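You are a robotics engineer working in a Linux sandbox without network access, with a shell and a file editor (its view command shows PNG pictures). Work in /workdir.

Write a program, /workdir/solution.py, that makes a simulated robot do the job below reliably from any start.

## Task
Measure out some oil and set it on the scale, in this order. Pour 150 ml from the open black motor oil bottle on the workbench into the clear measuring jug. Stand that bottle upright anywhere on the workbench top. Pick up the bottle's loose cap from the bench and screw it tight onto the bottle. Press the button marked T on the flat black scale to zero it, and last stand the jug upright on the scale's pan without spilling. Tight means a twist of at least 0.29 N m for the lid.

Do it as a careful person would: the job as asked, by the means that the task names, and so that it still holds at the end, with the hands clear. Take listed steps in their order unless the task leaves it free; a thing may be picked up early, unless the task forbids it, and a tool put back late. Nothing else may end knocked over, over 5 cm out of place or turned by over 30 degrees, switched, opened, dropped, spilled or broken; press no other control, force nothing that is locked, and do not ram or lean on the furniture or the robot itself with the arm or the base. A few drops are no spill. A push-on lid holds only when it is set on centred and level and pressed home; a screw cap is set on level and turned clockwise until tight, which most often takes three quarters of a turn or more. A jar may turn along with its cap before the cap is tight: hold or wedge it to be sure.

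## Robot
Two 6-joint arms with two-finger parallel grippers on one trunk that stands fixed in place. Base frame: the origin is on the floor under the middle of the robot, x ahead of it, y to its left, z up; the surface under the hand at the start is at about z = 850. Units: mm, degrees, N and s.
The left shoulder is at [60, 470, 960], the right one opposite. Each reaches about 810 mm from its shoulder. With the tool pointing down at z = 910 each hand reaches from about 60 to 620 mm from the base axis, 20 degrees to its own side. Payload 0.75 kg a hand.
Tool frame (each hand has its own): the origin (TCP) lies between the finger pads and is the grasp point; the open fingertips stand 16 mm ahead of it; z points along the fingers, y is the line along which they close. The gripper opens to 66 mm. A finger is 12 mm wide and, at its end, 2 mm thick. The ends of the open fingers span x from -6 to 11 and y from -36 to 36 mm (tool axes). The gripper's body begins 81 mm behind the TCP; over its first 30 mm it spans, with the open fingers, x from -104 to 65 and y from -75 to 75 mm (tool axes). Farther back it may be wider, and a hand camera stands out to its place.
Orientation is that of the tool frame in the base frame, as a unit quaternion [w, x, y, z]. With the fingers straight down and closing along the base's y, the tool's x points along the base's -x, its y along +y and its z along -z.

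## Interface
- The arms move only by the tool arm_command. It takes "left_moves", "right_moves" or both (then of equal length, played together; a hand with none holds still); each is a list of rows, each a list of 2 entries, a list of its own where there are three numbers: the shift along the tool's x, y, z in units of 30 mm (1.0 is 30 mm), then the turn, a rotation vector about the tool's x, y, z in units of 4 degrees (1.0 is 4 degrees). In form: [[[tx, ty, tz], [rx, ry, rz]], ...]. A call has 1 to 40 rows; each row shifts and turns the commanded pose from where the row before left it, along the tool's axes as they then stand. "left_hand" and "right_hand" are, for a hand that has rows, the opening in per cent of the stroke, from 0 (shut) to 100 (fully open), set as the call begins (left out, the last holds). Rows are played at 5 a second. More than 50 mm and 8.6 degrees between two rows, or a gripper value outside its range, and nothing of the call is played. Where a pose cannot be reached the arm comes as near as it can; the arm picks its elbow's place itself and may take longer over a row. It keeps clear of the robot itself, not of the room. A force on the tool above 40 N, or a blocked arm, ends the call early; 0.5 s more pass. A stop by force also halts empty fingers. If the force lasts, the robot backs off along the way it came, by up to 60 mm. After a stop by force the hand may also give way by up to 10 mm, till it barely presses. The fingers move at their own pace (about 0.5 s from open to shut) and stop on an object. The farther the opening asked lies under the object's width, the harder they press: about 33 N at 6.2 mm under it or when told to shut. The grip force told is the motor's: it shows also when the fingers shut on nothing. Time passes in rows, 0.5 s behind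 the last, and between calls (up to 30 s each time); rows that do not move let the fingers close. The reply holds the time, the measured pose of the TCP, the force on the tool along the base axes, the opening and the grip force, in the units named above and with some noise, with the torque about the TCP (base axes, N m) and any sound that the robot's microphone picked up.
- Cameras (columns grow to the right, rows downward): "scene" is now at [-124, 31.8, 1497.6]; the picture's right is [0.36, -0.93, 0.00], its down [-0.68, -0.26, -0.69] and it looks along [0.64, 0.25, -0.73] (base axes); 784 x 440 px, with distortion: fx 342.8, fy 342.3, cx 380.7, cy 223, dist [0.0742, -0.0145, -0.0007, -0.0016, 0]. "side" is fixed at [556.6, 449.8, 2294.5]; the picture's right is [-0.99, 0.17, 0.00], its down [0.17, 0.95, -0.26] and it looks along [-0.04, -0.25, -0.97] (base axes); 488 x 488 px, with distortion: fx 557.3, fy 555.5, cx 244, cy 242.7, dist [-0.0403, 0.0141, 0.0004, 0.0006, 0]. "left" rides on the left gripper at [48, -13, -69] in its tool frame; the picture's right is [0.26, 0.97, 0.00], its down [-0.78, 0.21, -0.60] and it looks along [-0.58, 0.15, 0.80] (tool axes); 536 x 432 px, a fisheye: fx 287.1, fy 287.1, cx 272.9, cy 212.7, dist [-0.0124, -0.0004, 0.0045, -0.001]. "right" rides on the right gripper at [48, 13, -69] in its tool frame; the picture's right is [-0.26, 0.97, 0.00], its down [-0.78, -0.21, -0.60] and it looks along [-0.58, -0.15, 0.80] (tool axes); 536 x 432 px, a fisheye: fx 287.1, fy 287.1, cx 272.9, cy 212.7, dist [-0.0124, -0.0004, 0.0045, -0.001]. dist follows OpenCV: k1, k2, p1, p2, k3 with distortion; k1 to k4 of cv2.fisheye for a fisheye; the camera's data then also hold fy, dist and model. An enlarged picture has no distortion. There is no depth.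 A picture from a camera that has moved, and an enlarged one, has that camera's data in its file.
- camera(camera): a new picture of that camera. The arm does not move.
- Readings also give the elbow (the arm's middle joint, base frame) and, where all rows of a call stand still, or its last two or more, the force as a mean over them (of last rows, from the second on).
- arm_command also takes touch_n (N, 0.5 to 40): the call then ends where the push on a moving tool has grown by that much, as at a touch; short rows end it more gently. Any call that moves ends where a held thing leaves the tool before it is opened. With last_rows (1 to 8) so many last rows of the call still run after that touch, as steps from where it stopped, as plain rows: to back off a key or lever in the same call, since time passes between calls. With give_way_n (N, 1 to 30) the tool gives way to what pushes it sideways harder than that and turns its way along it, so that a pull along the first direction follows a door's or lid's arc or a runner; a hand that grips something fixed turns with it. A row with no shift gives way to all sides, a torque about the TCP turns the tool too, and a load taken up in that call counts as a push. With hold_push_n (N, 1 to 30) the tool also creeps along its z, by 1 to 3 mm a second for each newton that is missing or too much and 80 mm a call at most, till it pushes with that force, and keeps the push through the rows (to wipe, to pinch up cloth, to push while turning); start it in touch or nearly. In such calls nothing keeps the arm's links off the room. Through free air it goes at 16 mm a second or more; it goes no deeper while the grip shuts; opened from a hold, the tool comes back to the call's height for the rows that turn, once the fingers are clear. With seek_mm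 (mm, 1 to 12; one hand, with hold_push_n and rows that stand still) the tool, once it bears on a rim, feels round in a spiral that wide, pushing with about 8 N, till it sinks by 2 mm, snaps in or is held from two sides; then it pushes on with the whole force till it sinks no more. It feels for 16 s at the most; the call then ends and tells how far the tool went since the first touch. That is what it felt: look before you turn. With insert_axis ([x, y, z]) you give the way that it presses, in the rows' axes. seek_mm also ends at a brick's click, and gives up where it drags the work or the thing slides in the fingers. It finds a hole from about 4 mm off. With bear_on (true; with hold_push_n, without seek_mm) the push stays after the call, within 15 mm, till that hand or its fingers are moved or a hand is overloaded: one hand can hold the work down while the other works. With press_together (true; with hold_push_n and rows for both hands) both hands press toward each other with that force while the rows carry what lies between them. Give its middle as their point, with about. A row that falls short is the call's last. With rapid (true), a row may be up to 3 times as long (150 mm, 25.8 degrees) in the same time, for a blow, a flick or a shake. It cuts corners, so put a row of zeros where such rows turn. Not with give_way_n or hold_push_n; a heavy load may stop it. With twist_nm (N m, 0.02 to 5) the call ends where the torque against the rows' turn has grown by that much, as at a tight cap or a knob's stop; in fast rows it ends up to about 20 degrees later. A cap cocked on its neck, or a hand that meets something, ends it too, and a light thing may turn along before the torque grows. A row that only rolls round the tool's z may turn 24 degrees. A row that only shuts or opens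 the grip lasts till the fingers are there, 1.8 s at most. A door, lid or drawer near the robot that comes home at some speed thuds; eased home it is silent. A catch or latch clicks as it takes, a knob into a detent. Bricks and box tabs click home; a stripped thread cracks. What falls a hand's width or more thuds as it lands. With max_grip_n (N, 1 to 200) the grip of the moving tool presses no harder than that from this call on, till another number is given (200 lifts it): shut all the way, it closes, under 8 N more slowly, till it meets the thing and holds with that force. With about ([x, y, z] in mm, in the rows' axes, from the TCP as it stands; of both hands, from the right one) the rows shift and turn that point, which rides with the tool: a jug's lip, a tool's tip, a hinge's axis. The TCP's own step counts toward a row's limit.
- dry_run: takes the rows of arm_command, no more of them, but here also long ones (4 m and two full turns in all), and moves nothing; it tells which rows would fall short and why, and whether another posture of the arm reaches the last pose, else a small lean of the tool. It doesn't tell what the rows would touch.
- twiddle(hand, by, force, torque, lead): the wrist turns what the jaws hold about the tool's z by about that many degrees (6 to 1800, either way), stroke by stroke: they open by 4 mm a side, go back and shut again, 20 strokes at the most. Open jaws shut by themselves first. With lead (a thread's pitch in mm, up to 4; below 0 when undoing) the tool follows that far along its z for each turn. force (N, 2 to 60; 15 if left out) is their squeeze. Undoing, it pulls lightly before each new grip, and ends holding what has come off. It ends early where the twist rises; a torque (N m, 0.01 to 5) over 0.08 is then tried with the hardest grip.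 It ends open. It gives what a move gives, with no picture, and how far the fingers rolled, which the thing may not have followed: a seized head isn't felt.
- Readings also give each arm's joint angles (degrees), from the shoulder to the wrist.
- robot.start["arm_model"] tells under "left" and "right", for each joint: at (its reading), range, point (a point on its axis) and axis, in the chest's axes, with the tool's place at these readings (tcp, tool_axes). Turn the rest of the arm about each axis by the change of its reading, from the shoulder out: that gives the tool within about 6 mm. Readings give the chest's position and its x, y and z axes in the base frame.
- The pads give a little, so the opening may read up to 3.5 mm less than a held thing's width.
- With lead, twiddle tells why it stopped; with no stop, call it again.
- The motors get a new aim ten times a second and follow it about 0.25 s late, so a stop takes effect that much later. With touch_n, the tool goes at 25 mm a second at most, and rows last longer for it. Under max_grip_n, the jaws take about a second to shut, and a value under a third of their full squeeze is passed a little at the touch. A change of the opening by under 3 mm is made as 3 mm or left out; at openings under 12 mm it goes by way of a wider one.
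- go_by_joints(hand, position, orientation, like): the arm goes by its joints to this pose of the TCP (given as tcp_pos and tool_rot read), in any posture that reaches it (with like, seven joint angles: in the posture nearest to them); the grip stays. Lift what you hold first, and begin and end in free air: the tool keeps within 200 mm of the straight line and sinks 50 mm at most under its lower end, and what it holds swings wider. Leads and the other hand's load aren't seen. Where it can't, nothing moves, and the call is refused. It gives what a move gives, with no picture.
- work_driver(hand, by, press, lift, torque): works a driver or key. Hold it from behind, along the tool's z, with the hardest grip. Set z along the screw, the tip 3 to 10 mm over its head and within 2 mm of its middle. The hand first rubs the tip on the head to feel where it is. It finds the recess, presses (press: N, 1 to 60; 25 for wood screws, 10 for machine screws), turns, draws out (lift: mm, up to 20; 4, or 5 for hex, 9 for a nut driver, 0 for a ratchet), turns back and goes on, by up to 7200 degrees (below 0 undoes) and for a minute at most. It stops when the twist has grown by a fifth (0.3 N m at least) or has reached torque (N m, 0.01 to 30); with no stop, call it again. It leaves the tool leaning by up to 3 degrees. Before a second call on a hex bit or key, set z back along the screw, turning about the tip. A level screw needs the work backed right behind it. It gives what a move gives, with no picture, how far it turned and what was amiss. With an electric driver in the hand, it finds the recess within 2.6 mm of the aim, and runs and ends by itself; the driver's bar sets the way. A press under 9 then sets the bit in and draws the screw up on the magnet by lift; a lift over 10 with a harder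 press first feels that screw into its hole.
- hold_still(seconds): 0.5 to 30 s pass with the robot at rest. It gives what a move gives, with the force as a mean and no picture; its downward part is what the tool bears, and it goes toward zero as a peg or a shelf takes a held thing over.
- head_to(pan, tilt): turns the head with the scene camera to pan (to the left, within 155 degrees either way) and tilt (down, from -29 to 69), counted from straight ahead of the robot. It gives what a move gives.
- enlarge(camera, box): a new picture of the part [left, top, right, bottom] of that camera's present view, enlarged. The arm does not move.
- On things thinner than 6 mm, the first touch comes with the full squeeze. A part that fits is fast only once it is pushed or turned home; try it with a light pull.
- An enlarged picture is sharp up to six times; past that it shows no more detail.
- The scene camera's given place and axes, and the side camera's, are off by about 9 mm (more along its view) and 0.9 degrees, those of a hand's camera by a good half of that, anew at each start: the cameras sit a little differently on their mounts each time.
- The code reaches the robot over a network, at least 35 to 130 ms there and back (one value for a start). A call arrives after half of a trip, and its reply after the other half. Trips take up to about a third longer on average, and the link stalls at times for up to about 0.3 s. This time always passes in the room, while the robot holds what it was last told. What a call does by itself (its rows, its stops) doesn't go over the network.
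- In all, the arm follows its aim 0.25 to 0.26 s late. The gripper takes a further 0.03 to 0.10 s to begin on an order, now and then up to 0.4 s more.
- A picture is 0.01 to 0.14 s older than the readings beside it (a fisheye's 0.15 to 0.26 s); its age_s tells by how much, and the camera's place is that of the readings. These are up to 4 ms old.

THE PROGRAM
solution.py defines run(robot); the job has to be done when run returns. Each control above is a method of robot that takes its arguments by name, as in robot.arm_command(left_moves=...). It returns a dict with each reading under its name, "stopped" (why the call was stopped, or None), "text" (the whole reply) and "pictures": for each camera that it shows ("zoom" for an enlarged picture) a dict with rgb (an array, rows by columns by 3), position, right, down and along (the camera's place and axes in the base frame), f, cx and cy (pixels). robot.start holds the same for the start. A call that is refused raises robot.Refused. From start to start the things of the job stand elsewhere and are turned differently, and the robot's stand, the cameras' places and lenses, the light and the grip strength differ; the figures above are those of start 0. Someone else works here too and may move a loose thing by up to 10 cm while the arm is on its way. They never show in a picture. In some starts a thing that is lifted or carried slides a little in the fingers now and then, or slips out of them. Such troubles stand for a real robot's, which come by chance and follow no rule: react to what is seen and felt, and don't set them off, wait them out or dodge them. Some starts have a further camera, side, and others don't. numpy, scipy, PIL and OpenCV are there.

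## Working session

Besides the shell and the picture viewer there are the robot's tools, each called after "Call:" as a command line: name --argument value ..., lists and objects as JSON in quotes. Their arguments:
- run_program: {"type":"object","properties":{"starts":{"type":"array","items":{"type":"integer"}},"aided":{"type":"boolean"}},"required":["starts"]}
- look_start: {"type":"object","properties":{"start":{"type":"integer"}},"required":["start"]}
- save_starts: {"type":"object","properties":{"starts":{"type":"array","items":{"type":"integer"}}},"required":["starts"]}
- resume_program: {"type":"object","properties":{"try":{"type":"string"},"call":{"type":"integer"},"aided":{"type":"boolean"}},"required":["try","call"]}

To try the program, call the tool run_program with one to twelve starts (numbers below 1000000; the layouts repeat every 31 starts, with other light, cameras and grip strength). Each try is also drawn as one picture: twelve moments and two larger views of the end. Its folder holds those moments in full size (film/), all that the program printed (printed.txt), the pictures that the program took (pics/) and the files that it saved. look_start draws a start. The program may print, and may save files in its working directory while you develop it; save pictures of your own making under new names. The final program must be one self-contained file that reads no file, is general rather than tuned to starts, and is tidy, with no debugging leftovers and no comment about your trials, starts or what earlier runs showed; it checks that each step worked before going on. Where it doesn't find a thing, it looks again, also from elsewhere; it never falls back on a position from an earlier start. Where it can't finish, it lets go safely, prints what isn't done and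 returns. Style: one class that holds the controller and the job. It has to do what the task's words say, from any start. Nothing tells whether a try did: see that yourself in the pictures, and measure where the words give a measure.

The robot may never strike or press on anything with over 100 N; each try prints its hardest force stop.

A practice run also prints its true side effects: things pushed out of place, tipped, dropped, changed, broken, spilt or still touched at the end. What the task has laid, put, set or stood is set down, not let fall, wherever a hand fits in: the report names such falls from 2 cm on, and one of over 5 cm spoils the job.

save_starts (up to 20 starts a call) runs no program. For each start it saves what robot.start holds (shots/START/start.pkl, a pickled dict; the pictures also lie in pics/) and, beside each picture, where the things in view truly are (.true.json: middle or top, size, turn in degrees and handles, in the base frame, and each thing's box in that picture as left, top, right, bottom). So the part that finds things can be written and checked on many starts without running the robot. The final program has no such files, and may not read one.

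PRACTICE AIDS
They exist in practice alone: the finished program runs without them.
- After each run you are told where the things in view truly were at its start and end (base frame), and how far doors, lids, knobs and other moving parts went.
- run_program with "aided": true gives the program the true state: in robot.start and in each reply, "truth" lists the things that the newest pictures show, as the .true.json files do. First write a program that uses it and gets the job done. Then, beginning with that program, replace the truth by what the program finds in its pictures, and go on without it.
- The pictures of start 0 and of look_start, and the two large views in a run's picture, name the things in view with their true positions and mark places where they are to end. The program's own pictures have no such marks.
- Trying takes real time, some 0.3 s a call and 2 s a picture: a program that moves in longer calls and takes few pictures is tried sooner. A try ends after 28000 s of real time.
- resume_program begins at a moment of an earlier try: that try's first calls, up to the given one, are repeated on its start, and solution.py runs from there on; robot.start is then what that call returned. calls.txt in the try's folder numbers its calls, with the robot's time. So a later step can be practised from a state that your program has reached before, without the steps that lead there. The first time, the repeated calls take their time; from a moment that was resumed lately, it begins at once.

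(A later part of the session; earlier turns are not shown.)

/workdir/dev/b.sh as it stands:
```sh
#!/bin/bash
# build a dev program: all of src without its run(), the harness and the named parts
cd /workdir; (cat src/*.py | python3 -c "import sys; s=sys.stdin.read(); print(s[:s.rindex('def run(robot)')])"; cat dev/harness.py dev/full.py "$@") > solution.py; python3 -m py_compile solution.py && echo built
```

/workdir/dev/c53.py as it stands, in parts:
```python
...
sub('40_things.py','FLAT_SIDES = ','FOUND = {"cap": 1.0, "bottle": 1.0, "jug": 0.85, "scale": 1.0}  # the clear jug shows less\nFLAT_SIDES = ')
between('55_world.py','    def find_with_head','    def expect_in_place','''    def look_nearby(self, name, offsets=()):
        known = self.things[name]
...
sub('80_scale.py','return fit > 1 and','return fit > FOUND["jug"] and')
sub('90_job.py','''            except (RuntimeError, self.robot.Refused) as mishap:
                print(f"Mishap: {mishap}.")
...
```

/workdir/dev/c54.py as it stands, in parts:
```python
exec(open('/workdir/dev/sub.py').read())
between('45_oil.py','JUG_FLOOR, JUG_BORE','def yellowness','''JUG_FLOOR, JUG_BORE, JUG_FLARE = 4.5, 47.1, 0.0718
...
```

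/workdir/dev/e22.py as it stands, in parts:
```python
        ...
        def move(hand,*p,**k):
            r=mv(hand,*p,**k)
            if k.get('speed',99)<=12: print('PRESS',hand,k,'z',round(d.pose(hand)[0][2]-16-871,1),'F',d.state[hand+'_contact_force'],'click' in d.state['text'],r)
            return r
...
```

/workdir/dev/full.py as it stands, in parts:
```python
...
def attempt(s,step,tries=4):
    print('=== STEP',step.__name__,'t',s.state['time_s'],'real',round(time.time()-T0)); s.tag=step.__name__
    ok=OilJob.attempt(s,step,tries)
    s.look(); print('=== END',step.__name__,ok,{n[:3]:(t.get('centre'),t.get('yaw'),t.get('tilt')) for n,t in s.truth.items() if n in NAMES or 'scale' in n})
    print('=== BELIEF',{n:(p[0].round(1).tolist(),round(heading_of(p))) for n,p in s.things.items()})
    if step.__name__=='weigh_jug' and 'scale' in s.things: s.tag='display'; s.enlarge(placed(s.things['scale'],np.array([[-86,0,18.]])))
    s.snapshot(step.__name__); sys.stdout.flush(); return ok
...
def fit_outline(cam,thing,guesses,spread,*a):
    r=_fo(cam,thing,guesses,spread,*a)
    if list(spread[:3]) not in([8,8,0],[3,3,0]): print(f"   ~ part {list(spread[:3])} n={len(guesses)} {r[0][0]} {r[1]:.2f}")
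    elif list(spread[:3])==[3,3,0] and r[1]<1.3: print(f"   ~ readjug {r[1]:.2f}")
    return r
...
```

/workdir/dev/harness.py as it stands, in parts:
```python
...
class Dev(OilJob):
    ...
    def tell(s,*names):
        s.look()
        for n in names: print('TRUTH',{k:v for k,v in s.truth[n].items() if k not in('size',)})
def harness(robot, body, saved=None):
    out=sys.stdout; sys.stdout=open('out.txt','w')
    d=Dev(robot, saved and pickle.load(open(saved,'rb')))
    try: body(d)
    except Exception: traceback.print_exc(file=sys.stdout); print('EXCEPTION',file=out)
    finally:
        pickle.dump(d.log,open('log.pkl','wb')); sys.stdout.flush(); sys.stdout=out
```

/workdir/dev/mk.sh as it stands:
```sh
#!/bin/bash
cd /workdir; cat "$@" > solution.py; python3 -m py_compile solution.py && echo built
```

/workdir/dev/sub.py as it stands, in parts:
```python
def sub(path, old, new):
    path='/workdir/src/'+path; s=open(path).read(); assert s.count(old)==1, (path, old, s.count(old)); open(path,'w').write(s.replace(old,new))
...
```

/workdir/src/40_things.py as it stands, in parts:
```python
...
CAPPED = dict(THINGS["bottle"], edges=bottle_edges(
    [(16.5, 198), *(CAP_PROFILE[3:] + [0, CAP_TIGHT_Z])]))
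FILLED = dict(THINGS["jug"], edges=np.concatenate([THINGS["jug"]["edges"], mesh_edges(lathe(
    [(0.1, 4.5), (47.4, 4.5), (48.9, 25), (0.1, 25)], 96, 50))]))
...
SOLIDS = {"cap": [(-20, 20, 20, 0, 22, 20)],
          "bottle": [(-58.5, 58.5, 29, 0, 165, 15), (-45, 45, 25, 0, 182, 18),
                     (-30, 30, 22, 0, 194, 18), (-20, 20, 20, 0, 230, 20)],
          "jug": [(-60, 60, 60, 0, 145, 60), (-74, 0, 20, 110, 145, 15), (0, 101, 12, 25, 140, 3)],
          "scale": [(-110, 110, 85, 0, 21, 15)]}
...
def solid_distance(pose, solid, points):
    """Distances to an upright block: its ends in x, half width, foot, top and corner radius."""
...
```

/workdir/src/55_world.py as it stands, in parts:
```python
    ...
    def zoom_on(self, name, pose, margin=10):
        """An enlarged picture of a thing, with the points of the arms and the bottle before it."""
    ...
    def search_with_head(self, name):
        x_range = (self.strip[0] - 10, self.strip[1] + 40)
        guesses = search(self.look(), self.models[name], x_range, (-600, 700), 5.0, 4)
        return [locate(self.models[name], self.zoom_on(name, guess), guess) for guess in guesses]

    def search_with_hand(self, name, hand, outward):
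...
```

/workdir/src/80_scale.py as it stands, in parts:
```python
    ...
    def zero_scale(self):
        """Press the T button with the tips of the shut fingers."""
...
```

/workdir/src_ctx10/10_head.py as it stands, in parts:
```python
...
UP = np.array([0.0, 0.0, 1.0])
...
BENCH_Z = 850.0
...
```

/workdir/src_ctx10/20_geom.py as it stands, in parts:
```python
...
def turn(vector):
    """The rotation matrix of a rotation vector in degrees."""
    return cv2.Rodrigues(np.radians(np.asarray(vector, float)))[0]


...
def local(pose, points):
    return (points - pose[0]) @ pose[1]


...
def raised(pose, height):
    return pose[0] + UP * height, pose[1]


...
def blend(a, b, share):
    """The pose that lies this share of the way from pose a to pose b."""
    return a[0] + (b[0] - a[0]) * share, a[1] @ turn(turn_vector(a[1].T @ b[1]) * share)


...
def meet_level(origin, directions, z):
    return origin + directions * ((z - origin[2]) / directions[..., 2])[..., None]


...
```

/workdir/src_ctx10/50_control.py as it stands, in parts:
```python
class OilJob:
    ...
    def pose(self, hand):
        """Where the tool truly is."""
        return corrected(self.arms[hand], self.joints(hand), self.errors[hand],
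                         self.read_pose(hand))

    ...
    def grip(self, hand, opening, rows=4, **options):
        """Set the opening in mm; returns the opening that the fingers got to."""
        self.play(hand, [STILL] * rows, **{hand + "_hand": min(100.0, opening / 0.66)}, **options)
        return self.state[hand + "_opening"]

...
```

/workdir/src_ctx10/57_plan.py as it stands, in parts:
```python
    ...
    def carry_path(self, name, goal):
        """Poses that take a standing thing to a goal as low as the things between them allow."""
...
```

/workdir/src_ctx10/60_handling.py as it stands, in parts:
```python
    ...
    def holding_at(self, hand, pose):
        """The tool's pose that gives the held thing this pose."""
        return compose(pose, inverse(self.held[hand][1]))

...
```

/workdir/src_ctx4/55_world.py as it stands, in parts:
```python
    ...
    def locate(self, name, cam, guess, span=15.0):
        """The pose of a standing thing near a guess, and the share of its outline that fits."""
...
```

View /workdir/view/a.png

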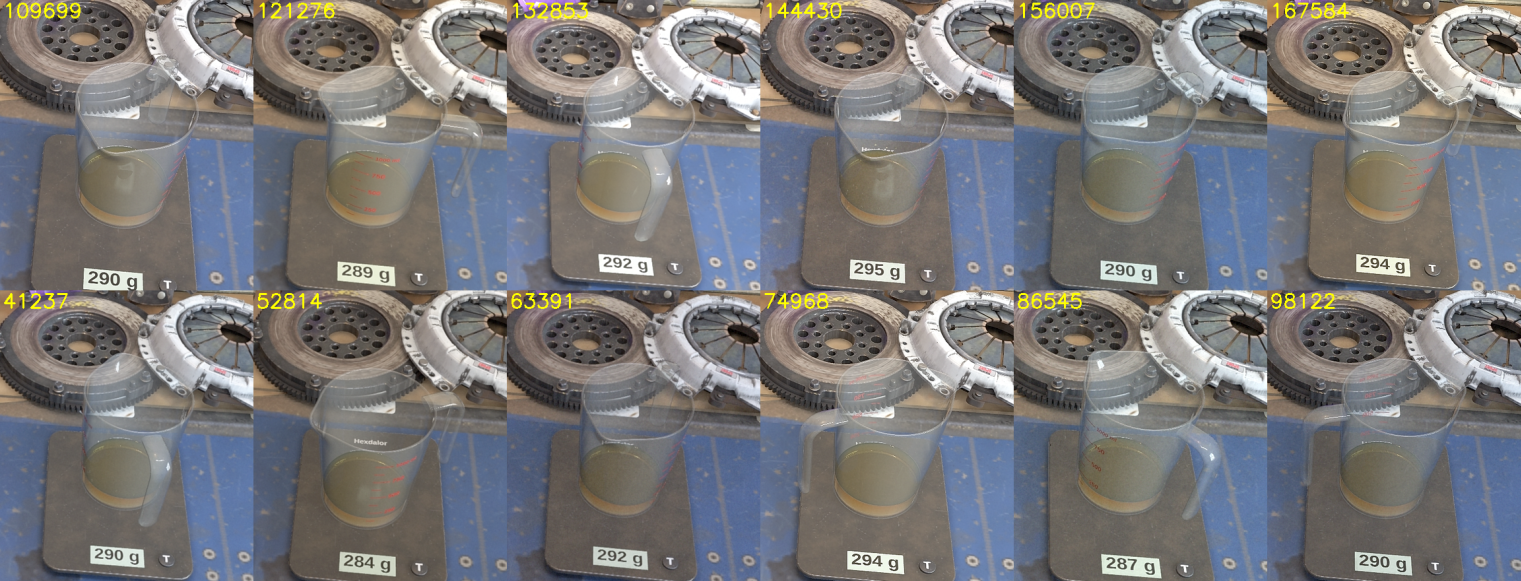

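Call:
run_program --starts '[109699,156007,144430]'

```text
start 109699: the program ran to its end; ended at 541 s after 476 calls; force stops 0; side effects: none; picture: runs/045_start109699/film.png
truly, at the start (base frame, mm): motor oil bottle middle [431.0, 470.0, 961.0], turned -113.0 degrees; measuring jug middle [313.0, 164.0, 922.0], turned -13.0 degrees; parts scale tare button middle [264.0, -95.0, 869.0], slid to -0.0 (shut 0.0, open 2.0); parts scale pan top [368.0, -40.0, 868.0], turned -90.0 degrees; lid middle [300.0, 320.0, 861.0], turned -90.0 degrees; spare purple pack release button middle [553.0, -652.0, 892.0], slid to -0.0 (shut 0.0, open 3.0); battery terminal clamp middle [582.0, -408.0, 859.0], turned -98.0 degrees; terminal clamp bolt middle [581.0, -388.0, 861.0], turned to -0.0 degrees (shut 0.0, open 720.0); red box flap middle [577.0, -390.0, 851.0], turned -90.0 degrees; round cream release button middle [624.0, -386.0, 900.0], slid to -0.0 (shut 0.0, open 4.0); plastic tag middle [531.0, -269.0, 851.0], turned -90.0 degrees; small washer middle [524.0, 160.0, 853.0], turned -90.0 degrees
truly, at the end (base frame, mm): motor oil bottle middle [290.0, 190.0, 961.0], turned 57.0 degrees; measuring jug middle [381.0, -47.0, 940.0], turned -25.0 degrees; workbench top top [730.0, -170.0, 850.0], turned -90.0 degrees; parts scale tare button middle [264.0, -95.0, 869.0], slid to -0.0 (shut 0.0, open 2.0); parts scale pan top [368.0, -40.0, 868.0], turned -90.0 degrees; vice jaw middle [220.0, 710.0, 920.0], slid to 0.0 (shut 0.0, open 80.0); vice screw bar middle [145.0, 710.0, 896.0], turned to 0.0 degrees (shut 0.0, open 200.0); spare purple pack release button middle [553.0, -652.0, 892.0], slid to -0.0 (shut 0.0, open 3.0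); spare cover bolt middle [530.0, 590.0, 863.0], turned -90.0 degrees
truly, parts that move: parts scale tare button slides from 0 (shut) to 2 (open) mm: -0 at the start, -0 to 2 on the way, -0 at the end; spare purple pack release button slides from 0 (shut) to 3 (open) mm: -0 at the start, -0 to -0 on the way, -0 at the end; terminal clamp bolt turns from 0 (shut) to 720 (open) degrees: -0 at the start, -0 to -0 on the way, -0 at the end; round cream release button slides from 0 (shut) to 4 (open) mm: -0 at the start, -0 to -0 on the way, -0 at the end; vice jaw slides from 0 (shut) to 80 (open) mm: 0 at the start, 0 to 0 on the way, 0 at the end; vice screw bar turns from 0 (shut) to 200 (open) degrees: 0 at the start, 0 to 0 on the way, 0 at the end; purple battery pack release button slides from 0 (shut) to 3 (open) mm: -0 at the start, -0 to -0 on the way, -0 at the end; black card end turns from 0 (shut) to 150 (open) degrees: 0 at the start, 0 to 0 on the way, 0 at the end

start 156007: the program ran to its end; ended at 573 s after 480 calls; force stops 0; side effects: none; picture: runs/045_start156007/film.png
truly, at the start (base frame, mm): motor oil bottle middle [438.0, 382.0, 961.0], turned -97.0 degrees; measuring jug middle [393.0, 148.0, 922.0], turned -23.0 degrees; workbench top top [780.0, -220.0, 850.0], turned -90.0 degrees; parts scale tare button middle [314.0, -145.0, 869.0], slid to -0.0 (shut 0.0, open 2.0); parts scale pan top [418.0, -90.0, 868.0], turned -90.0 degrees; lid middle [350.0, 270.0, 861.0], turned -90.0 degrees; plastic tag middle [581.0, -319.0, 851.0], turned -90.0 degrees; terminal clamp bolt middle [631.0, -438.0, 861.0], turned to -0.0 degrees (shut 0.0, open 720.0); battery terminal clamp middle [632.0, -458.0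, 859.0], turned -98.0 degrees
truly, at the end (base frame, mm): motor oil bottle middle [347.0, 175.0, 961.0], turned 52.0 degrees; measuring jug middle [434.0, -94.0, 940.0], turned -38.0 degrees; workbench top top [780.0, -220.0, 850.0], turned -90.0 degrees; parts scale tare button middle [314.0, -145.0, 869.0], slid to -0.0 (shut 0.0, open 2.0); parts scale pan top [418.0, -90.0, 868.0], turned -90.0 degrees; vice jaw middle [270.0, 660.0, 920.0], slid to 0.0 (shut 0.0, open 80.0); vice screw bar middle [195.0, 660.0, 896.0], turned to 0.0 degrees (shut 0.0, open 200.0)
truly, parts that move: parts scale tare button slides from 0 (shut) to 2 (open) mm: -0 at the start, -0 to 2 on the way, -0 at the end; terminal clamp bolt turns from 0 (shut) to 720 (open) degrees: -0 at the start, -0 to -0 on the way, -0 at the end; vice jaw slides from 0 (shut) to 80 (open) mm: 0 at the start, 0 to 0 on the way, 0 at the end; vice screw bar turns from 0 (shut) to 200 (open) degrees: 0 at the start, 0 to 0 on the way, 0 at the end; black card end turns from 0 (shut) to 150 (open) degrees: 0 at the start, 0 to 0 on the way, 0 at the end; purple battery pack release button slides from 0 (shut) to 3 (open) mm: -0 at the start, -0 to -0 on the way, -0 at the end; black card end turns from 0 (shut) to 150 (open) degrees: 0 at the start, 0 to 0 on the way, 0 at the end; black card end turns from 0 (shut) to 150 (open) degrees: 0 at the start, 0 to 0 on the way, 0 at the end

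start 144430: the program ran to its end; ended at 580 s after 464 calls; force stops 0; side effects: none; picture: runs/045_start144430/film.png
truly, at the start (base frame, mm): motor oil bottle middle [354.0, 557.0, 961.0], turned 116.0 degrees; measuring jug middle [341.0, 149.0, 922.0], turned -15.0 degrees; parts scale tare button middle [264.0, -95.0, 869.0], slid to -0.0 (shut 0.0, open 2.0); parts scale pan top [368.0, -40.0, 868.0], turned -90.0 degrees; lid middle [300.0, 320.0, 861.0], turned -90.0 degrees; spare purple pack release button middle [553.0, -652.0, 892.0], slid to -0.0 (shut 0.0, open 3.0); battery terminal clamp middle [582.0, -408.0, 859.0], turned -98.0 degrees; terminal clamp bolt middle [581.0, -388.0, 861.0], turned to -0.0 degrees (shut 0.0, open 720.0); vice jaw middle [220.0, 710.0, 920.0], slid to 0.0 (shut 0.0, open 80.0); red box flap middle [577.0, -390.0, 851.0], turned -90.0 degrees; round cream release button middle [624.0, -386.0, 900.0], slid to -0.0 (shut 0.0, open 4.0); plastic tag middle [531.0, -269.0, 851.0], turned -90.0 degrees; spare purple pack middle [600.0, -645.0, 875.0], turned -82.0 degrees
truly, at the end (base frame, mm): motor oil bottle middle [289.0, 180.0, 961.0], turned -123.0 degrees; measuring jug middle [386.0, -46.0, 940.0], turned -25.0 degrees; workbench top top [730.0, -170.0, 850.0], turned -90.0 degrees; parts scale tare button middle [264.0, -95.0, 869.0], slid to -0.0 (shut 0.0, open 2.0); parts scale pan top [368.0, -40.0, 868.0], turned -90.0 degrees; vice jaw middle [220.0, 710.0, 920.0], slid to 0.0 (shut 0.0, open 80.0); vice screw bar middle [145.0, 710.0, 896.0], turned to 0.0 degrees (shut 0.0, open 200.0); spare purple pack release button middle [553.0, -652.0, 892.0], slid to -0.0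 (shut 0.0, open 3.0); spare cover bolt middle [530.0, 590.0, 863.0], turned -90.0 degrees
truly, parts that move: parts scale tare button slides from 0 (shut) to 2 (open) mm: -0 at the start, -0 to 2 on the way, -0 at the end; spare purple pack release button slides from 0 (shut) to 3 (open) mm: -0 at the start, -0 to -0 on the way, -0 at the end; terminal clamp bolt turns from 0 (shut) to 720 (open) degrees: -0 at the start, -0 to -0 on the way, -0 at the end; vice jaw slides from 0 (shut) to 80 (open) mm: 0 at the start, 0 to 0 on the way, 0 at the end; round cream release button slides from 0 (shut) to 4 (open) mm: -0 at the start, -0 to -0 on the way, -0 at the end; vice screw bar turns from 0 (shut) to 200 (open) degrees: 0 at the start, 0 to 0 on the way, 0 at the end; purple battery pack release button slides from 0 (shut) to 3 (open) mm: -0 at the start, -0 to -0 on the way, -0 at the end; black card end turns from 0 (shut) to 150 (open) degrees: 0 at the start, 0 to 0 on the way, 0 at the end
```

```bash
cd /workdir && dev/mk.sh src/*.py; for r in 109699 156007 144430; do f=runs/045_start$r/out.txt; echo "#### $r"; grep -E "Mishap|check_held|Poured|job is|left the" $f | cut -c1-150; done; f=runs/045_start156007/out.txt; grep -B7 "Mishap" $f | cut -c1-200
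```

```text
built
#### 109699
   > check_held bottle at [438.2 469.  878. ] tilt 1.1 tcp-in-thing [ -0.4  -0.1 217.7] slid 2 o=33.3
   > check_held bottle at [422.6 252.9 874.7] tilt 0.4 tcp-in-thing [  0.5  -1.7 216.3] slid 2 o=33.3
   > check_held bottle at [419.2 256.4 877.4] tilt 0.1 tcp-in-thing [ -5.    0.9 109.1] slid 1 o=56.8
   > check_held bottle at [462.7 278.7 946.8] tilt 1.1 tcp-in-thing [ -4.4   1.7 108.4] slid 1 o=56.8
   > check_held bottle at [476.1 287.9 988.7] tilt 52.9 tcp-in-thing [ -4.2  -0.2 105.8] slid 3 o=56.8
Poured about 154 ml.
   > check_held bottle at [478.  290.7 987.3] tilt 54.7 tcp-in-thing [ -4.   -0.7 105.2] slid 1 o=56.6
   > check_held bottle at [465.3 277.2 943.5] tilt 1.1 tcp-in-thing [ -4.5   0.5 108.8] slid 4 o=56.6
   > check_held bottle at [418.2 254.4 878. ] tilt 0.5 tcp-in-thing [ -5.4   0.6 110.1] slid 2 o=56.6
   > check_held bottle at [418.9 254.7 876.7] tilt 0.6 tcp-in-thing [  1.1   2.2 215.9] slid 2 o=32.8
   > check_held bottle at [430.  625.4 872.4] tilt 0.8 tcp-in-thing [  1.6   1.1 219.3] slid 4 o=32.5
   > check_held jug at [302.6 169.2 872.6] tilt 0.9 tcp-in-thing [ 32.9  45.4 124. ] slid 2 o=2.5
   > check_held jug at [404.5 128.9 879.3] tilt 0.3 tcp-in-thing [ 35.2  44.7 122.7] slid 3 o=2.5
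   > check_held bottle at [432.5 623.9 879.6] tilt 1.6 tcp-in-thing [ -0.7   0.4 215.3] slid 1 o=37.8
   > check_held bottle at [299.3 191.8 869.1] tilt 1.0 tcp-in-thing [ -1.2   1.5 221.6] slid 6 o=37.8
   > check_held jug at [411.3 129.8 879.9] tilt 1.6 tcp-in-thing [-27.5 -46.9 122.6] slid 1 o=3.4
   > check_held jug at [379.5 -39.6 888.9] tilt 3.4 tcp-in-thing [-26.2 -48.8 129.8] slid 8 o=3.4
The job is done.
#### 156007
   > check_held bottle at [440.  378.6 873. ] tilt 0.2 tcp-in-thing [ -0.3  -0.2 216.2] slid 1 o=33.7
   > check_held bottle at [463.4 353.5 873.6] tilt 0.6 tcp-in-thing [ -0.4  -0.8 215.4] slid 1 o=33.7
   > check_held bottle at [463.4 352.2 848.5] tilt 1.0 tcp-in-thing [ -5.2   1.5 145.8] slid 36 o=57.2
   > check_held bottle at [470.1 351.2 879.9] tilt 2.9 tcp-in-thing [ -5.    1.5 145.4] slid 0 o=57.2
   > check_held bottle at [470.7 350.9 880.6] tilt 3.2 tcp-in-thing [ -5.1   1.6 144.7] slid 1 o=57.2
   > check_held bottle at [465.9 355.7 874.9] tilt 0.6 tcp-in-thing [ -8.    0.6 111.7] slid 3 o=57.1
   > check_held bottle at [463.8 328.7 891.6] tilt 0.4 tcp-in-thing [ -7.7   0.7 111.7] slid 0 o=57.1
   > check_held bottle at [472.8 343.5 961.8] tilt 53.5 tcp-in-thing [ -8.9   0.3 111.5] slid 1 o=57.1
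Poured about 149 ml.
   > check_held bottle at [473.9 343.2 967.3] tilt 54.3 tcp-in-thing [ -9.2   0.3 110.6] slid 1 o=57.1
   > check_held bottle at [457.6 331.6 888. ] tilt 2.4 tcp-in-thing [ -7.1   0.1 112. ] slid 3 o=57.1
   > check_held bottle at [464.1 352.1 880.4] tilt 0.7 tcp-in-thing [ -7.9   0.4 111.9] slid 1 o=57.1
   > check_held jug at [380.  152.8 877.9] tilt 0.8 tcp-in-thing [-33.7  45.5 121.6] slid 1 o=3.4
   > check_held jug at [450.5  77.5 876. ] tilt 0.4 tcp-in-thing [-33.9  45.8 121.6] slid 0 o=3.5
   > check_held bottle at [457.4 353.4 874.6] tilt 0.5 tcp-in-thing [ -0.7  -0.5 215.6] slid 2 o=37.8
   > check_held bottle at [354.  175.8 872.2] tilt 1.6 tcp-in-thing [ -0.8  -0.3 218.3] slid 3 o=37.8
   > check_held jug at [458.4  82.5 878.5] tilt 1.8 tcp-in-thing [ 39.6 -36.8 126.8] slid 2 o=6.2
   > check_held jug at [418.9 -86.6 897.3] tilt 2.2 tcp-in-thing [ 38.9 -37.5 126.3] slid 1 o=5.8
The job is done.
#### 144430
   > check_held bottle at [348.2 558.9 874.3] tilt 0.7 tcp-in-thing [ -1.    1.9 217.2] slid 2 o=33.6
   > check_held bottle at [421.8 253.3 871.2] tilt 0.1 tcp-in-thing [  0.5   3.5 222.7] slid 6 o=32.9
   > check_held bottle at [415.7 250.2 878.8] tilt 0.8 tcp-in-thing [ -5.1   0.1 109.3] slid 0 o=56.9
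   > check_held bottle at [447.3 306.6 946.7] tilt 0.2 tcp-in-thing [ -4.9   0.1 109.3] slid 0 o=57.1
   > check_held bottle at [463.4 321.7 984.7] tilt 52.8 tcp-in-thing [ -4.8  -2.  110.5] slid 2 o=57.1
Poured about 148 ml.
   > check_held bottle at [466.5 325.  984.4] tilt 54.8 tcp-in-thing [ -8.5  -2.1 117.6] slid 8 o=56.9
   > check_held bottle at [446.3 309.8 954.5] tilt 1.2 tcp-in-thing [ -6.1  -2.6 110.7] slid 7 o=56.9
   > check_held bottle at [416.5 249.9 876.5] tilt 0.1 tcp-in-thing [ -7.1  -2.4 112.4] slid 2 o=56.9
   > check_held bottle at [410.3 253.1 873.9] tilt 0.6 tcp-in-thing [  1.2   1.1 216.2] slid 2 o=33.1
   > check_held bottle at [433.1 630.7 875. ] tilt 0.7 tcp-in-thing [ -0.4   0.5 215.8] slid 2 o=33.1
   > check_held jug at [324.6 156.4 876.4] tilt 0.6 tcp-in-thing [ 31.5  46.  123. ] slid 1 o=2.6
   > check_held jug at [401.8 132.9 872.8] tilt 0.5 tcp-in-thing [ 28.3  47.4 128.9] slid 7 o=2.6
   > check_held bottle at [431.6 625.8 874. ] tilt 0.4 tcp-in-thing [  0.2   1.  217.3] slid 2 o=38.4
   > check_held bottle at [290.4 185.3 872.6] tilt 1.9 tcp-in-thing [  0.6   1.3 219.6] slid 2 o=38.4
   > check_held jug at [392.8 130.6 876.7] tilt 0.4 tcp-in-thing [-24.6 -49.3 125. ] slid 0 o=3.6
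   > check_held jug at [372.4 -40.8 870.8] tilt 4.8 tcp-in-thing [-23.8 -52.1 150.6] slid 26 o=3.1
The job is done.
```

```bash
cd /workdir && cat dev/r.sh; cat dev/s.sh; grep -h "part \[3, 3, 3\]" runs/0[34]*/out.txt | awk '{gsub(/[\[\]]/,""); print $(NF-1)}' | sort -n | tr '\n' ' '; echo; grep -h "check_held jug" runs/0[34]*/out.txt | sed -E 's/.*slid ([0-9]+).*/\1/' | sort -n | uniq -c | tr '\n' ';'; echo; grep -l "jug slipped" runs/*/out.txt runs/*/printed.txt; grep -l "cap slipped" runs/*/out.txt runs/*/printed.txt; grep SNAP runs/045_*/out.txt | grep zero
```

```text
#!/bin/bash
# r.sh RUN FROM TO [width]: calls FROM..TO of a run
awk -v a=$2 -v b=$3 '/^#[0-9]+/{n=substr($1,2)+0} n>=a&&n<=b' /workdir/runs/$1/out.txt | grep -v -E "TEXT \['stops so far[^']*'\] None" | sed -e "s/arm_command //; s/go_by_joints/gbj/; s/the force on the tool changed by as much.*/TOUCH/; s/  */ /g; s/'//g" | cut -c1-${4:-170}
#!/bin/bash
# short summary of runs: steps, mishaps, texts
for r in /workdir/runs/$1*; do echo "##### $(basename $r)"; grep -E "^(Mishap|Not done|The job|Poured|Traceback|[A-Za-z]*Error)|TEXT" $r/out.txt | grep -v -E "TEXT \['stops so far[^']*'\] None|changed by as much as|heard: click" | cut -c1-${2:-150} | uniq; done
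1096.7 1097.8 1098.5 1098.7 1098.9 1099.1 1099.6 1099.8 1100.5 1100.8 1100.8 1100.8 1101. 1101.1 1101.3 1101.4 1101.4 1101.5 1101.5 1102.3 1102.6 1103.1 1103.3 1103.4 1103.4 1103.6 1104.1 1104.8 
      1    > check_held jug at [ 413.6 -126.8  887.2] tilt 4.0 tcp-in-thing [ 43.4 -37.8 139.4];      1    > check_held jug at [ 416.5 -109.8  885.5] tilt 8.1 tcp-in-thing [-17.1  57.  144.8];      1    > check_held jug at [ 517.8 -192.7  888.8] tilt 0.6 tcp-in-thing [-19.4  53.4 133.5];      1    > check_held jug at [ 519.9 -284.5  883.8] tilt 0.6 tcp-in-thing [ 14.5  55.7 135.2];      1    > check_held jug at [321.5 155.6 863. ] tilt 0.5 tcp-in-thing [-29.3 -48.8 133.3];      1    > check_held jug at [333.9 126.6 867. ] tilt 1.4 tcp-in-thing [ 38.2  42.7 129.6];      1    > check_held jug at [353.6 192.7 866.5] tilt 0.8 tcp-in-thing [ 45.1  36.8 129.5];      1    > check_held jug at [367.2 -35.8 886.6] tilt 0.5 tcp-in-thing [-24.2  51.6 135. ];      1    > check_held jug at [373.9 142.7 867.4] tilt 0.7 tcp-in-thing [ 41.1  39.5 130.9];      1    > check_held jug at [380.1  76.8 866.4] tilt 2.0 tcp-in-thing [-14.5 -53.5 133. ];      1    > check_held jug at [384.   96.8 878. ] tilt 1.3 tcp-in-thing [-17.7  56.6 143.6];      1    > check_held jug at [384.7 134.6 868. ] tilt 1.4 tcp-in-thing [-26.7 -49.7 133.2];      1    > check_held jug at [385.8 103.8 866.7] tilt 1.9 tcp-in-thing [ -5.1 -53.7 132.9];      1    > check_held jug at [387.4 119.9 866.4] tilt 0.8 tcp-in-thing [ 36.3  43.7 129.7];      1    > check_held jug at [393.8 130.3 868.3] tilt 0.5 tcp-in-thing [-29.4 -48.3 133.6];      1    > check_held jug at [398.6 199.  864.4] tilt 1.2 tcp-in-thing [ 45.8 -32.  134. ];      1    > check_held jug at [400.8 129.5 872.5] tilt 0.1 tcp-in-thing [ 45.6 -32.9 132.8];      1    >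 check_held jug at [400.9 124.9 872.5] tilt 0.6 tcp-in-thing [ 49.6  33.2 126.3];      1    > check_held jug at [402.4 138.5 863.5] tilt 1.3 tcp-in-thing [  7.  -56.2 131.4];      1    > check_held jug at [405.9 134.5 882.4] tilt 1.3 tcp-in-thing [-24.9  49.9 136.3];      1    > check_held jug at [407.2 -87.6 894.6] tilt 1.2 tcp-in-thing [  0.1 -58.9 129.5];      1    > check_held jug at [416.  -89.2 889.9] tilt 1.9 tcp-in-thing [ 24.7  49.8 132. ];      1    > check_held jug at [417.  -90.3 888.5] tilt 1.7 tcp-in-thing [-28.1  48.9 136.1];      1    > check_held jug at [419.1 -86.3 886.2] tilt 1.2 tcp-in-thing [  4.1 -57.6 135.8];      1    > check_held jug at [420.  -89.8 884.4] tilt 0.4 tcp-in-thing [ 35.9  43.5 134.1];      1    > check_held jug at [420.8 -89.6 885.8] tilt 0.2 tcp-in-thing [  1.1  55.7 131.1];      1    > check_held jug at [421.9 -87.2 881. ] tilt 0.9 tcp-in-thing [ -2.7 -61.1 149. ];      1    > check_held jug at [437.3  44.9 866.3] tilt 1.8 tcp-in-thing [-13.9 -55.2 134.3];      1    > check_held jug at [440.2  47.2 879.5] tilt 0.2 tcp-in-thing [ 43.1 -38.4 140.7];      1    > check_held jug at [444.5  74.3 870.5] tilt 4.1 tcp-in-thing [ -3.6 -53.5 131.8];      1    > check_held jug at [445.6  79.5 867.7] tilt 1.1 tcp-in-thing [ 42.1  37.5 130.8];      1    > check_held jug at [447.5  77.5 871.1] tilt 0.9 tcp-in-thing [ 41.5  41.7 128.8];      1    > check_held jug at [449.1  80.8 885. ] tilt 2.6 tcp-in-thing [ -4.1 -56.9 133. ];      1    > check_held jug at [451.8  76.6 886. ] tilt 1.6 tcp-in-thing [-29.   48.1 136.5];      1    > check_held jug at [453.2  80.3 890.9] tilt 0.5 tcp-in-thing [ -3.5  55.8 131.3];      1    > check_held jug at [454.2  81.7 867. ] tilt 0.7 tcp-in-thing [ 37.1  43.1 130.6];      1    > check_held jug at [454.4 171.1 886.9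] tilt 2.8 tcp-in-thing [ 36.   45.3 134.6];      1    > check_held jug at [454.7 -68.  880.7] tilt 1.1 tcp-in-thing [ 12.6  55.  134.4];      1    > check_held jug at [455.4  79.3 852.1] tilt 1.2 tcp-in-thing [ 40.   42.6 133.4];      1    > check_held jug at [455.7   1.5 878.7] tilt 0.5 tcp-in-thing [-20.4  53.5 135.6];      1    > check_held jug at [456.9  81.4 868.2] tilt 1.2 tcp-in-thing [-25.1 -49.8 131.9];      1    > check_held jug at [457.5  82.1 866.2] tilt 0.2 tcp-in-thing [  7.  -56.2 132. ];      1    > check_held jug at [460.3  74.7 886.2] tilt 1.8 tcp-in-thing [  5.9 -58.  135.7];      1    > check_held jug at [461.6  76.8 871. ] tilt 3.4 tcp-in-thing [ -2.6 -60.4 147.5];      1    > check_held jug at [464.8  80.  881.8] tilt 2.2 tcp-in-thing [ 26.8  48.  135. ];     16 0;     19 1;     26 2;     18 3;     12 4;      6 5;      2 6;      6 7;      3 8;      2 10;      1 11;      1 12;      1 14;      1 18;      1 26;
runs/045_start109699/out.txt:SNAP zero_scale at call 438
runs/045_start144430/out.txt:SNAP zero_scale at call 426
runs/045_start156007/out.txt:SNAP zero_scale at call 445
```

```bash
cd /workdir && cat > dev/e23.tpl <<'EOF'
def run(robot):
    def go(d):
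        d.models['jug']=FILLED; d.models['bottle']=CAPPED
        def carry(hand, goal):
            del d.carry
            path=d.carry_path('jug',goal); a,b=path[0],path[-1]
            share=1-OFF/abs(a[0][1]-b[0][1]); mid=blend(a,b,share)
            d.go(hand,d.holding_at(hand,a),d.holding_at(hand,mid),speed=70.,spin=20.,within=4.)
            d.move(hand,d.holding_at(hand,raised(mid,-22)),speed=30.)
            d.held.pop(hand); d.grip(hand,30); d.tell('measuring jug'); raise RuntimeError('forced slip')
        d.carry=carry
        d.attempt(d.weigh_jug)
    harness(robot, go, '/workdir/runs/045_start156007/zero_scale.pkl')
EOF
sed 's/OFF/108/' dev/e23.tpl > dev/e23.py; dev/b.sh dev/e23.py
```

```text
built
```

Call:
resume_program --try "045_start156007" --call 445 --aided true

```text
start 156007: the program ran to its end; ended at 743 s after 154 calls; force stops 0; side effects: none; picture: runs/046_start156007/film.png
truly, at the start (base frame, mm): motor oil bottle middle [438.0, 382.0, 961.0], turned -97.0 degrees; measuring jug middle [393.0, 148.0, 922.0], turned -23.0 degrees; workbench top top [780.0, -220.0, 850.0], turned -90.0 degrees; parts scale tare button middle [314.0, -145.0, 869.0], slid to -0.0 (shut 0.0, open 2.0); parts scale pan top [418.0, -90.0, 868.0], turned -90.0 degrees; lid middle [350.0, 270.0, 861.0], turned -90.0 degrees; plastic tag middle [581.0, -319.0, 851.0], turned -90.0 degrees; terminal clamp bolt middle [631.0, -438.0, 861.0], turned to -0.0 degrees (shut 0.0, open 720.0); battery terminal clamp middle [632.0, -458.0, 859.0], turned -98.0 degrees
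truly, at the end (base frame, mm): motor oil bottle middle [451.0, 358.0, 961.0], turned -52.0 degrees; measuring jug middle [459.0, 21.0, 936.0], turned -37.0 degrees; workbench top top [780.0, -220.0, 850.0], turned -90.0 degrees; parts scale tare button middle [314.0, -145.0, 869.0], slid to -0.0 (shut 0.0, open 2.0); parts scale pan top [418.0, -90.0, 868.0], turned -90.0 degrees; vice jaw middle [270.0, 660.0, 920.0], slid to 0.0 (shut 0.0, open 80.0); vice screw bar middle [195.0, 660.0, 896.0], turned to 0.0 degrees (shut 0.0, open 200.0)
truly, parts that move: parts scale tare button slides from 0 (shut) to 2 (open) mm: -0 at the start, -0 to 2 on the way, -0 at the end; terminal clamp bolt turns from 0 (shut) to 720 (open) degrees: -0 at the start, -0 to -0 on the way, -0 at the end; vice jaw slides from 0 (shut) to 80 (open) mm: 0 at the start, 0 to 0 on the way, 0 at the end; vice screw bar turns from 0 (shut) to 200 (open) degrees: 0 at the start, 0 to 0 on the way, 0 at the end; black card end turns from 0 (shut) to 150 (open) degrees: 0 at the start, 0 to 0 on the way, 0 at the end; purple battery pack release button slides from 0 (shut) to 3 (open) mm: -0 at the start, -0 to -0 on the way, -0 at the end; black card end turns from 0 (shut) to 150 (open) degrees: 0 at the start, 0 to 0 on the way, 0 at the end; black card end turns from 0 (shut) to 150 (open) degrees: 0 at the start, 0 to 0 on the way, 0 at the end
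```

```bash
cd /workdir && grep -v "^#" runs/046_start156007/out.txt | grep -v "refit" | cut -c1-200 | head -30; grep refit runs/046_start156007/out.txt | sed -n '5,22p'; ls runs/046_start156007/pics/*.png | xargs -n1 basename | sort -n | sed -n '1,30p' | tr '\n' ' '
```

```text
=== STEP weigh_jug t 537.9 real 748
   > find scale [401.4 -92.8 850. ] -0.1
   > find jug [451.1  76.4 850. ] -24.3
   > look_down_at jug [453.6  78.6 850. ] -24.3
   ~ part [4, 1.5, 4] n=6 [477.4  29.2 995.8] 0.38
   ~ part [4, 1.5, 4] n=42 [476.3  29.9 994.7] 1.10
   > check_held jug at [481.8  89.9 871.7] tilt 14.7 tcp-in-thing [ 46.9 -32.4 132.4] slid 8 o=4.4
Mishap: the bottle has been moved.
   ~ part [4, 1.5, 4] n=6 [ 473.9   28.9 1011.2] 1.19
   ~ part [4, 1.5, 4] n=42 [ 473.9   28.9 1011.2] 1.19
   > check_held jug at [476.6  93.6 882.4] tilt 15.9 tcp-in-thing [ 50.3 -30.  127.5] slid 6 o=4.4
   > find scale [401.4 -92.8 850. ] -0.1
   > find jug [472.5  88.  850. ] -41.5
   > look_down_at jug [470.3  91.9 850. ] -44.2
   ~ part [4, 1.5, 4] n=6 [ 428.3   59.1 1003.1] 1.58
   > check_held jug at [478.9  92.5 878.3] tilt 3.1 tcp-in-thing [-14.3 -52.3 129.8] slid 4 o=4.9
TRUTH {'name': 'measuring jug', 'centre': [460.0, 12.0, 939.0], 'yaw': -42.0, 'tilt': 8, 'foot_top_z': [854.0, 1024.0], 'handles': [[519.0, -41.0, 953.0]]}
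Mishap: forced slip.
   > find scale [401.4 -92.4 850. ] -0.1
   > find jug [346.8 611.4 850. ] 118.3
Mishap: the jug is no longer where it was.
   > find scale [401.4 -92.4 850. ] -0.0
   > find jug [347.1 609.3 850. ] 123.6
Mishap: the jug is no longer where it was.
=== END weigh_jug False {'mot': ([451.0, 358.0, 961.0], -52.0, 0), 'mea': ([459.0, 21.0, 936.0], -37.0, 17), 'par': ([400.0, -90.0, 859.0], -90.0, 0), 'lid': ([293.0, 119.0, 861.0], -95.0, 180)}
=== BELIEF {'bottle': ([453.5, 353.6, 850.0], 127), 'jug': ([347.1, 609.3, 850.0], 124), 'scale': ([401.4, -92.4, 850.0], 0)}
SNAP weigh_jug at call 154
   ~ refit capped hand fit=0.87 moved=3.4,1.0 at [453.6  78.6]
   ~ refit capped head fit=0.14 moved=4.0,0.7 at [342.9 170. ]
   ~ refit capped head fit=1.65 moved=1.7,1.5 at [453.5 353.8]
   ~ refit capped head fit=0.53 moved=0.3,3.2 at [328.9 -64.7]
   ~ refit capped head fit=0.33 moved=2.2,1.6 at [531.7 409.9]
   ~ refit capped head fit=0.61 moved=0.4,0.0 at [323.9 609.9]
   ~ refit scale head fit=1.78 moved=0.1,0.0 at [401.4 -92.8]
   ~ refit capped head fit=1.64 moved=0.0,0.0 at [453.5 353.7]
   ~ refit scale head fit=1.76 moved=0.0,0.0 at [401.4 -92.8]
   ~ refit scale head fit=1.72 moved=0.1,0.0 at [401.4 -92.8]
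   ~ refit capped head fit=0.28 moved=1.7,0.2 at [453.3  80.3]
   ~ refit capped head fit=0.28 moved=0.4,0.9 at [421.3 -76.4]
   ~ refit capped head fit=0.59 moved=19.0,1.7 at [472.2  82.5]
   ~ refit capped head fit=1.42 moved=0.8,0.5 at [472.5  88. ]
   ~ refit capped head fit=0.42 moved=2.1,1.3 at [462.9 360.9]
   ~ refit capped head fit=0.40 moved=1.0,5.5 at [449.  388.6]
   ~ refit capped head fit=0.25 moved=0.5,1.0 at [501.5 520. ]
   ~ refit capped head fit=1.31 moved=0.1,3.9 at [472.5  87.9]
488_scene.png 489_zoom.png 490_zoom.png 491_zoom.png 496_zoom.png 498_right.png 510_zoom.png 511_zoom.png 512_scene.png 513_zoom.png 514_zoom.png 515_zoom.png 516_zoom.png 517_zoom.png 521_zoom.png 522_zoom.png 523_zoom.png 531_zoom.png 532_zoom.png 533_zoom.png 534_zoom.png 535_scene.png 536_zoom.png 537_zoom.png 538_zoom.png 539_zoom.png 543_zoom.png 545_left.png 554_zoom.png 555_zoom.png 
```

```bash
cd /workdir && awk '/forced slip/{f=1} f' runs/046_start156007/out.txt | grep -E "refit|find|Mishap" | sed -n '1,34p' | cut -c1-110
```

```text
Mishap: forced slip.
   ~ refit scale head fit=1.55 moved=0.4,0.0 at [401.4 -92.4]
   > find scale [401.4 -92.4 850. ] -0.1
   ~ refit capped head fit=0.01 moved=1.0,0.2 at [469.4  91.4]
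   ~ refit capped head fit=0.32 moved=1.4,0.0 at [422.9 -83.3]
   ~ refit capped head fit=0.04 moved=7.1,2.1 at [467.6  85.3]
   ~ refit capped head fit=0.61 moved=2.5,2.0 at [462.6 363.2]
   ~ refit capped head fit=0.57 moved=2.1,0.3 at [458.4  12.1]
   ~ refit capped head fit=0.32 moved=0.6,10.6 at [451.5 389.8]
   ~ refit capped head fit=0.43 moved=0.6,0.5 at [313.5 614.6]
   ~ refit capped head fit=0.46 moved=2.5,1.7 at [463.1 361.6]
   ~ refit capped head fit=0.66 moved=0.2,1.5 at [459.9  11.8]
   ~ refit capped head fit=0.39 moved=0.9,10.9 at [451.6 390.6]
   ~ refit capped head fit=0.30 moved=0.7,1.6 at [499.5 517.8]
   ~ refit capped hand fit=0.67 moved=0.9,0.1 at [368.8 422.6]
   ~ refit capped hand fit=0.65 moved=2.2,2.8 at [455.3   1.1]
   ~ refit capped hand fit=0.50 moved=1.3,0.5 at [480.3 354.7]
   ~ refit capped hand fit=0.50 moved=2.3,4.1 at [474.4 407.8]
   ~ refit capped hand fit=1.22 moved=2.0,1.7 at [346.8 611.4]
   ~ refit capped hand fit=0.40 moved=1.4,3.7 at [369.4 421.4]
   ~ refit capped hand fit=0.76 moved=1.2,0.3 at [334.2 527.2]
   ~ refit capped hand fit=0.83 moved=0.4,2.0 at [581.9 238.7]
   > find jug [346.8 611.4 850. ] 118.3
   ~ refit capped head fit=0.18 moved=0.5,1.2 at [346.8 611.9]
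   ~ refit capped hand fit=-0.00 moved=0.9,5.4 at [346.2 612.1]
Mishap: the jug is no longer where it was.
   ~ refit scale head fit=1.56 moved=0.0,0.0 at [401.4 -92.4]
   > find scale [401.4 -92.4 850. ] -0.0
   ~ refit capped head fit=0.22 moved=1.2,0.1 at [347.2 612.6]
   ~ refit capped head fit=0.34 moved=0.7,0.7 at [422.3 -82.6]
   ~ refit capped head fit=0.27 moved=8.2,0.2 at [354.7 613.9]
   ~ refit capped head fit=0.50 moved=0.2,0.4 at [466.8 355.9]
   ~ refit capped head fit=0.62 moved=0.7,0.9 at [459.5  11.5]
   ~ refit capped head fit=0.42 moved=1.6,0.7 at [432.6 341.8]
```

View /workdir/runs/046_start156007/film.png

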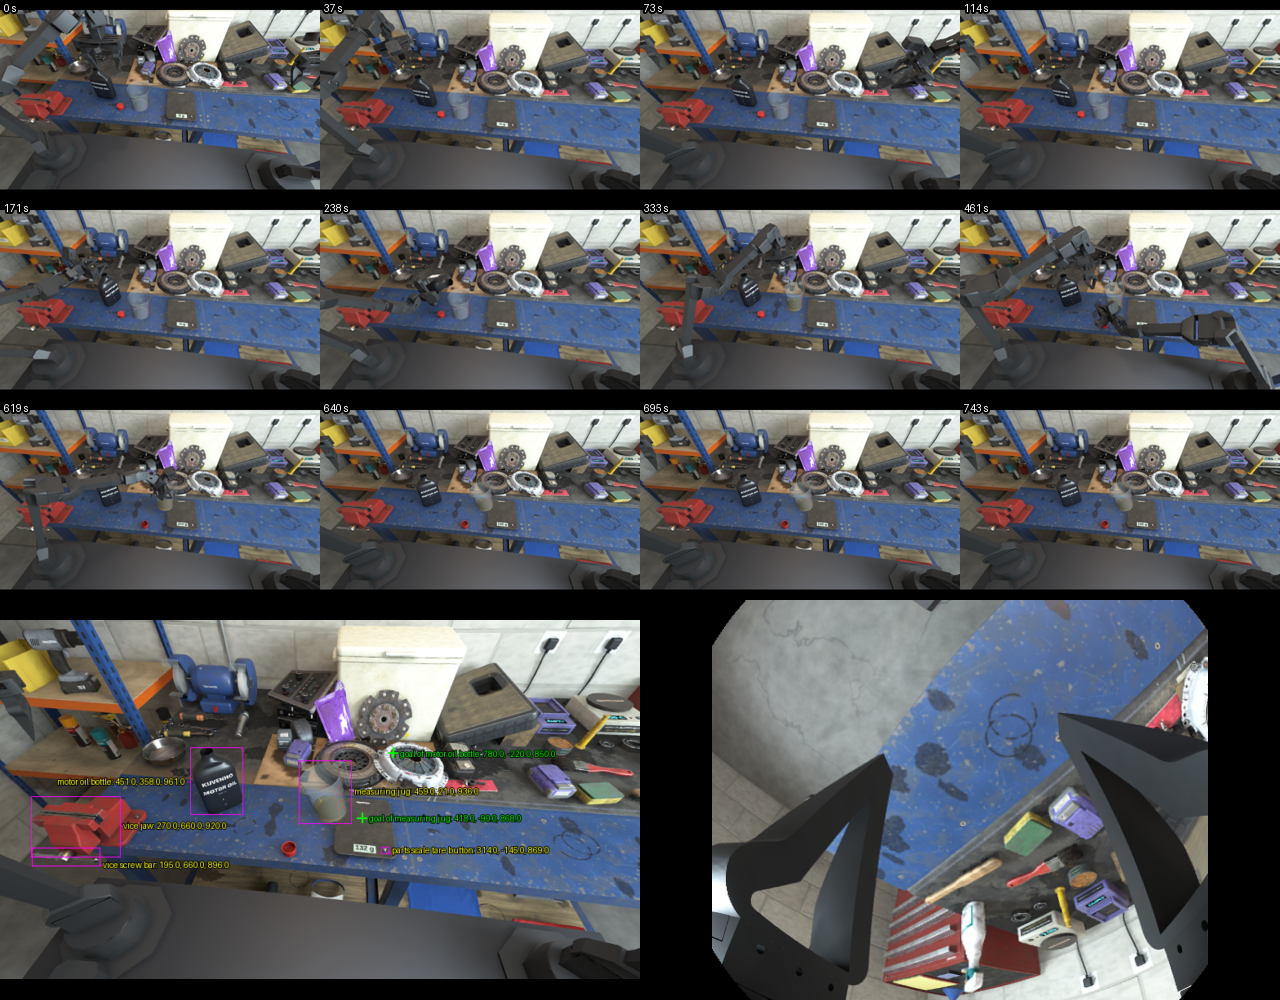

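```bash
cd /workdir && grep -n -E "^def (nudged|meet_level|standing|turn|local|ring|heading_of|tilt_of|raised|blend)\b" -A6 src/20_geom.py | grep -v '^--' | cut -d- -f2- | cut -c1-110 | head -80; grep -E "SNAP zero|BELIEF" runs/043_start3034/out.txt | tail -3
```

```text
24:def ring(radius):
    """Six level offsets all round."""
    return list(radius * level(np.arange(0, 360, 60)))


def at_height(point, z):
    return np.array([point[0], point[1], z], float)
33:def turn(vector):
    """The rotation matrix of a rotation vector in degrees."""
    return cv2.Rodrigues(np.radians(np.asarray(vector, float)))[0]


def turn_vector(matrix):
    return np.degrees(Rotation.from_matrix(matrix).as_rotvec())
52:def local(pose, points):
    return (points - pose[0]) @ pose[1]


def compose(pose, inner):
    return placed(pose, inner[0]), pose[1] @ inner[1]

64:def nudged(pose, change):
    """The pose after a shift and a turn along its own axes."""
    return compose(pose, (change[:3], turn(change[3:])))


69:def raised(pose, height):
    return pose[0] + UP * height, pose[1]


def inverse(pose):
    return -pose[0] @ pose[1], pose[1].T

77:def heading_of(pose):
    return bearing(pose[1][:, 0])


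81:def tilt_of(pose):
    return float(np.degrees(np.arccos(np.clip(pose[1][2, 2], -1, 1))))


85:def standing(place, yaw=0.0, z=BENCH_Z):
    return at_height(place, z), turn([0, 0, yaw])


def either_way(pose):
    """A standing thing's pose, and the same turned half round."""
    return [pose, standing(pose[0], heading_of(pose) + 180)]
94:def blend(a, b, share):
    """The pose that lies this share of the way from pose a to pose b."""
    return a[0] + (b[0] - a[0]) * share, a[1] @ turn(turn_vector(a[1].T @ b[1]) * share)


def gap(a, b):
    """Distance and angle between two poses."""
157:def meet_level(origin, directions, z):
    return origin + directions * ((z - origin[2]) / directions[..., 2])[..., None]


def in_view(cam, pixels, margin=2):
    rows, columns = cam["rgb"].shape[:2]
    u, v = pixels[..., 0], pixels[..., 1]
=== BELIEF {'bottle': ([327.2, 101.2, 850.0], 78), 'jug': ([450.3, 78.9, 850.0], -58), 'scale': ([395.2, -90.4, 850.0], 0)}
SNAP zero_scale at call 404
=== BELIEF {'bottle': ([327.3, 101.2, 850.0], 78), 'jug': ([411.8, -91.4, 868.0], -31), 'scale': ([395.4, -90.4, 850.0], 0)}
```

```bash
cd /workdir && cat > /tmp/ed4.py <<'EOF'
exec(open('/workdir/dev/sub.py').read())
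sub('55_world.py', """        return [locate(self.models[name], self.zoom_on(name, guess), guess) for guess in guesses]
""", """        fits = [locate(self.models[name], self.zoom_on(name, guess), guess) for guess in guesses]
        return [self.rest_on_scale(*entry) for entry in fits] if name == "jug" else fits

    def rest_on_scale(self, pose, fit):
        \"\"\"A jug that is seen close to the scale may stand on it or lean on its side instead.\"\"\"
        scale = self.things.get("scale")
        if scale is None or solid_distance(scale, SOLIDS["scale"][0], pose[0][None])[0] > 65:
            return pose, fit
        cam = self.zoom_on("jug", pose, 20)
        hinge = np.cross(UP, scale[1][:, 1]) * np.sign(local(scale, pose[0])[1])
        guesses = [(meet_level(cam["p"], pose[0] - cam["p"], BENCH_Z + z),
                    turn(tilt * hinge) @ turn([0, 0, yaw]))
                   for z, tilt in ((PAN_Z, 0), (10, 12), (15, 18)) for yaw in range(0, 360, 15)]
        other = fit_outline(cam, self.models["jug"], guesses, [8, 8, 1, 3, 3, 6], (9, 6, 4, 2, 1.2))
        return other if other[1] > fit + 0.15 else (pose, fit)
""")
sub('90_job.py', "tries=5", "tries=8")
EOF
python3 /tmp/ed4.py; awk 'length>100' src/*.py; sed -i 's#045_start156007#043_start3034#' dev/e23.tpl; sed 's/OFF/108/' dev/e23.tpl > dev/e23.py; dev/b.sh dev/e23.py
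```

```text
built
```

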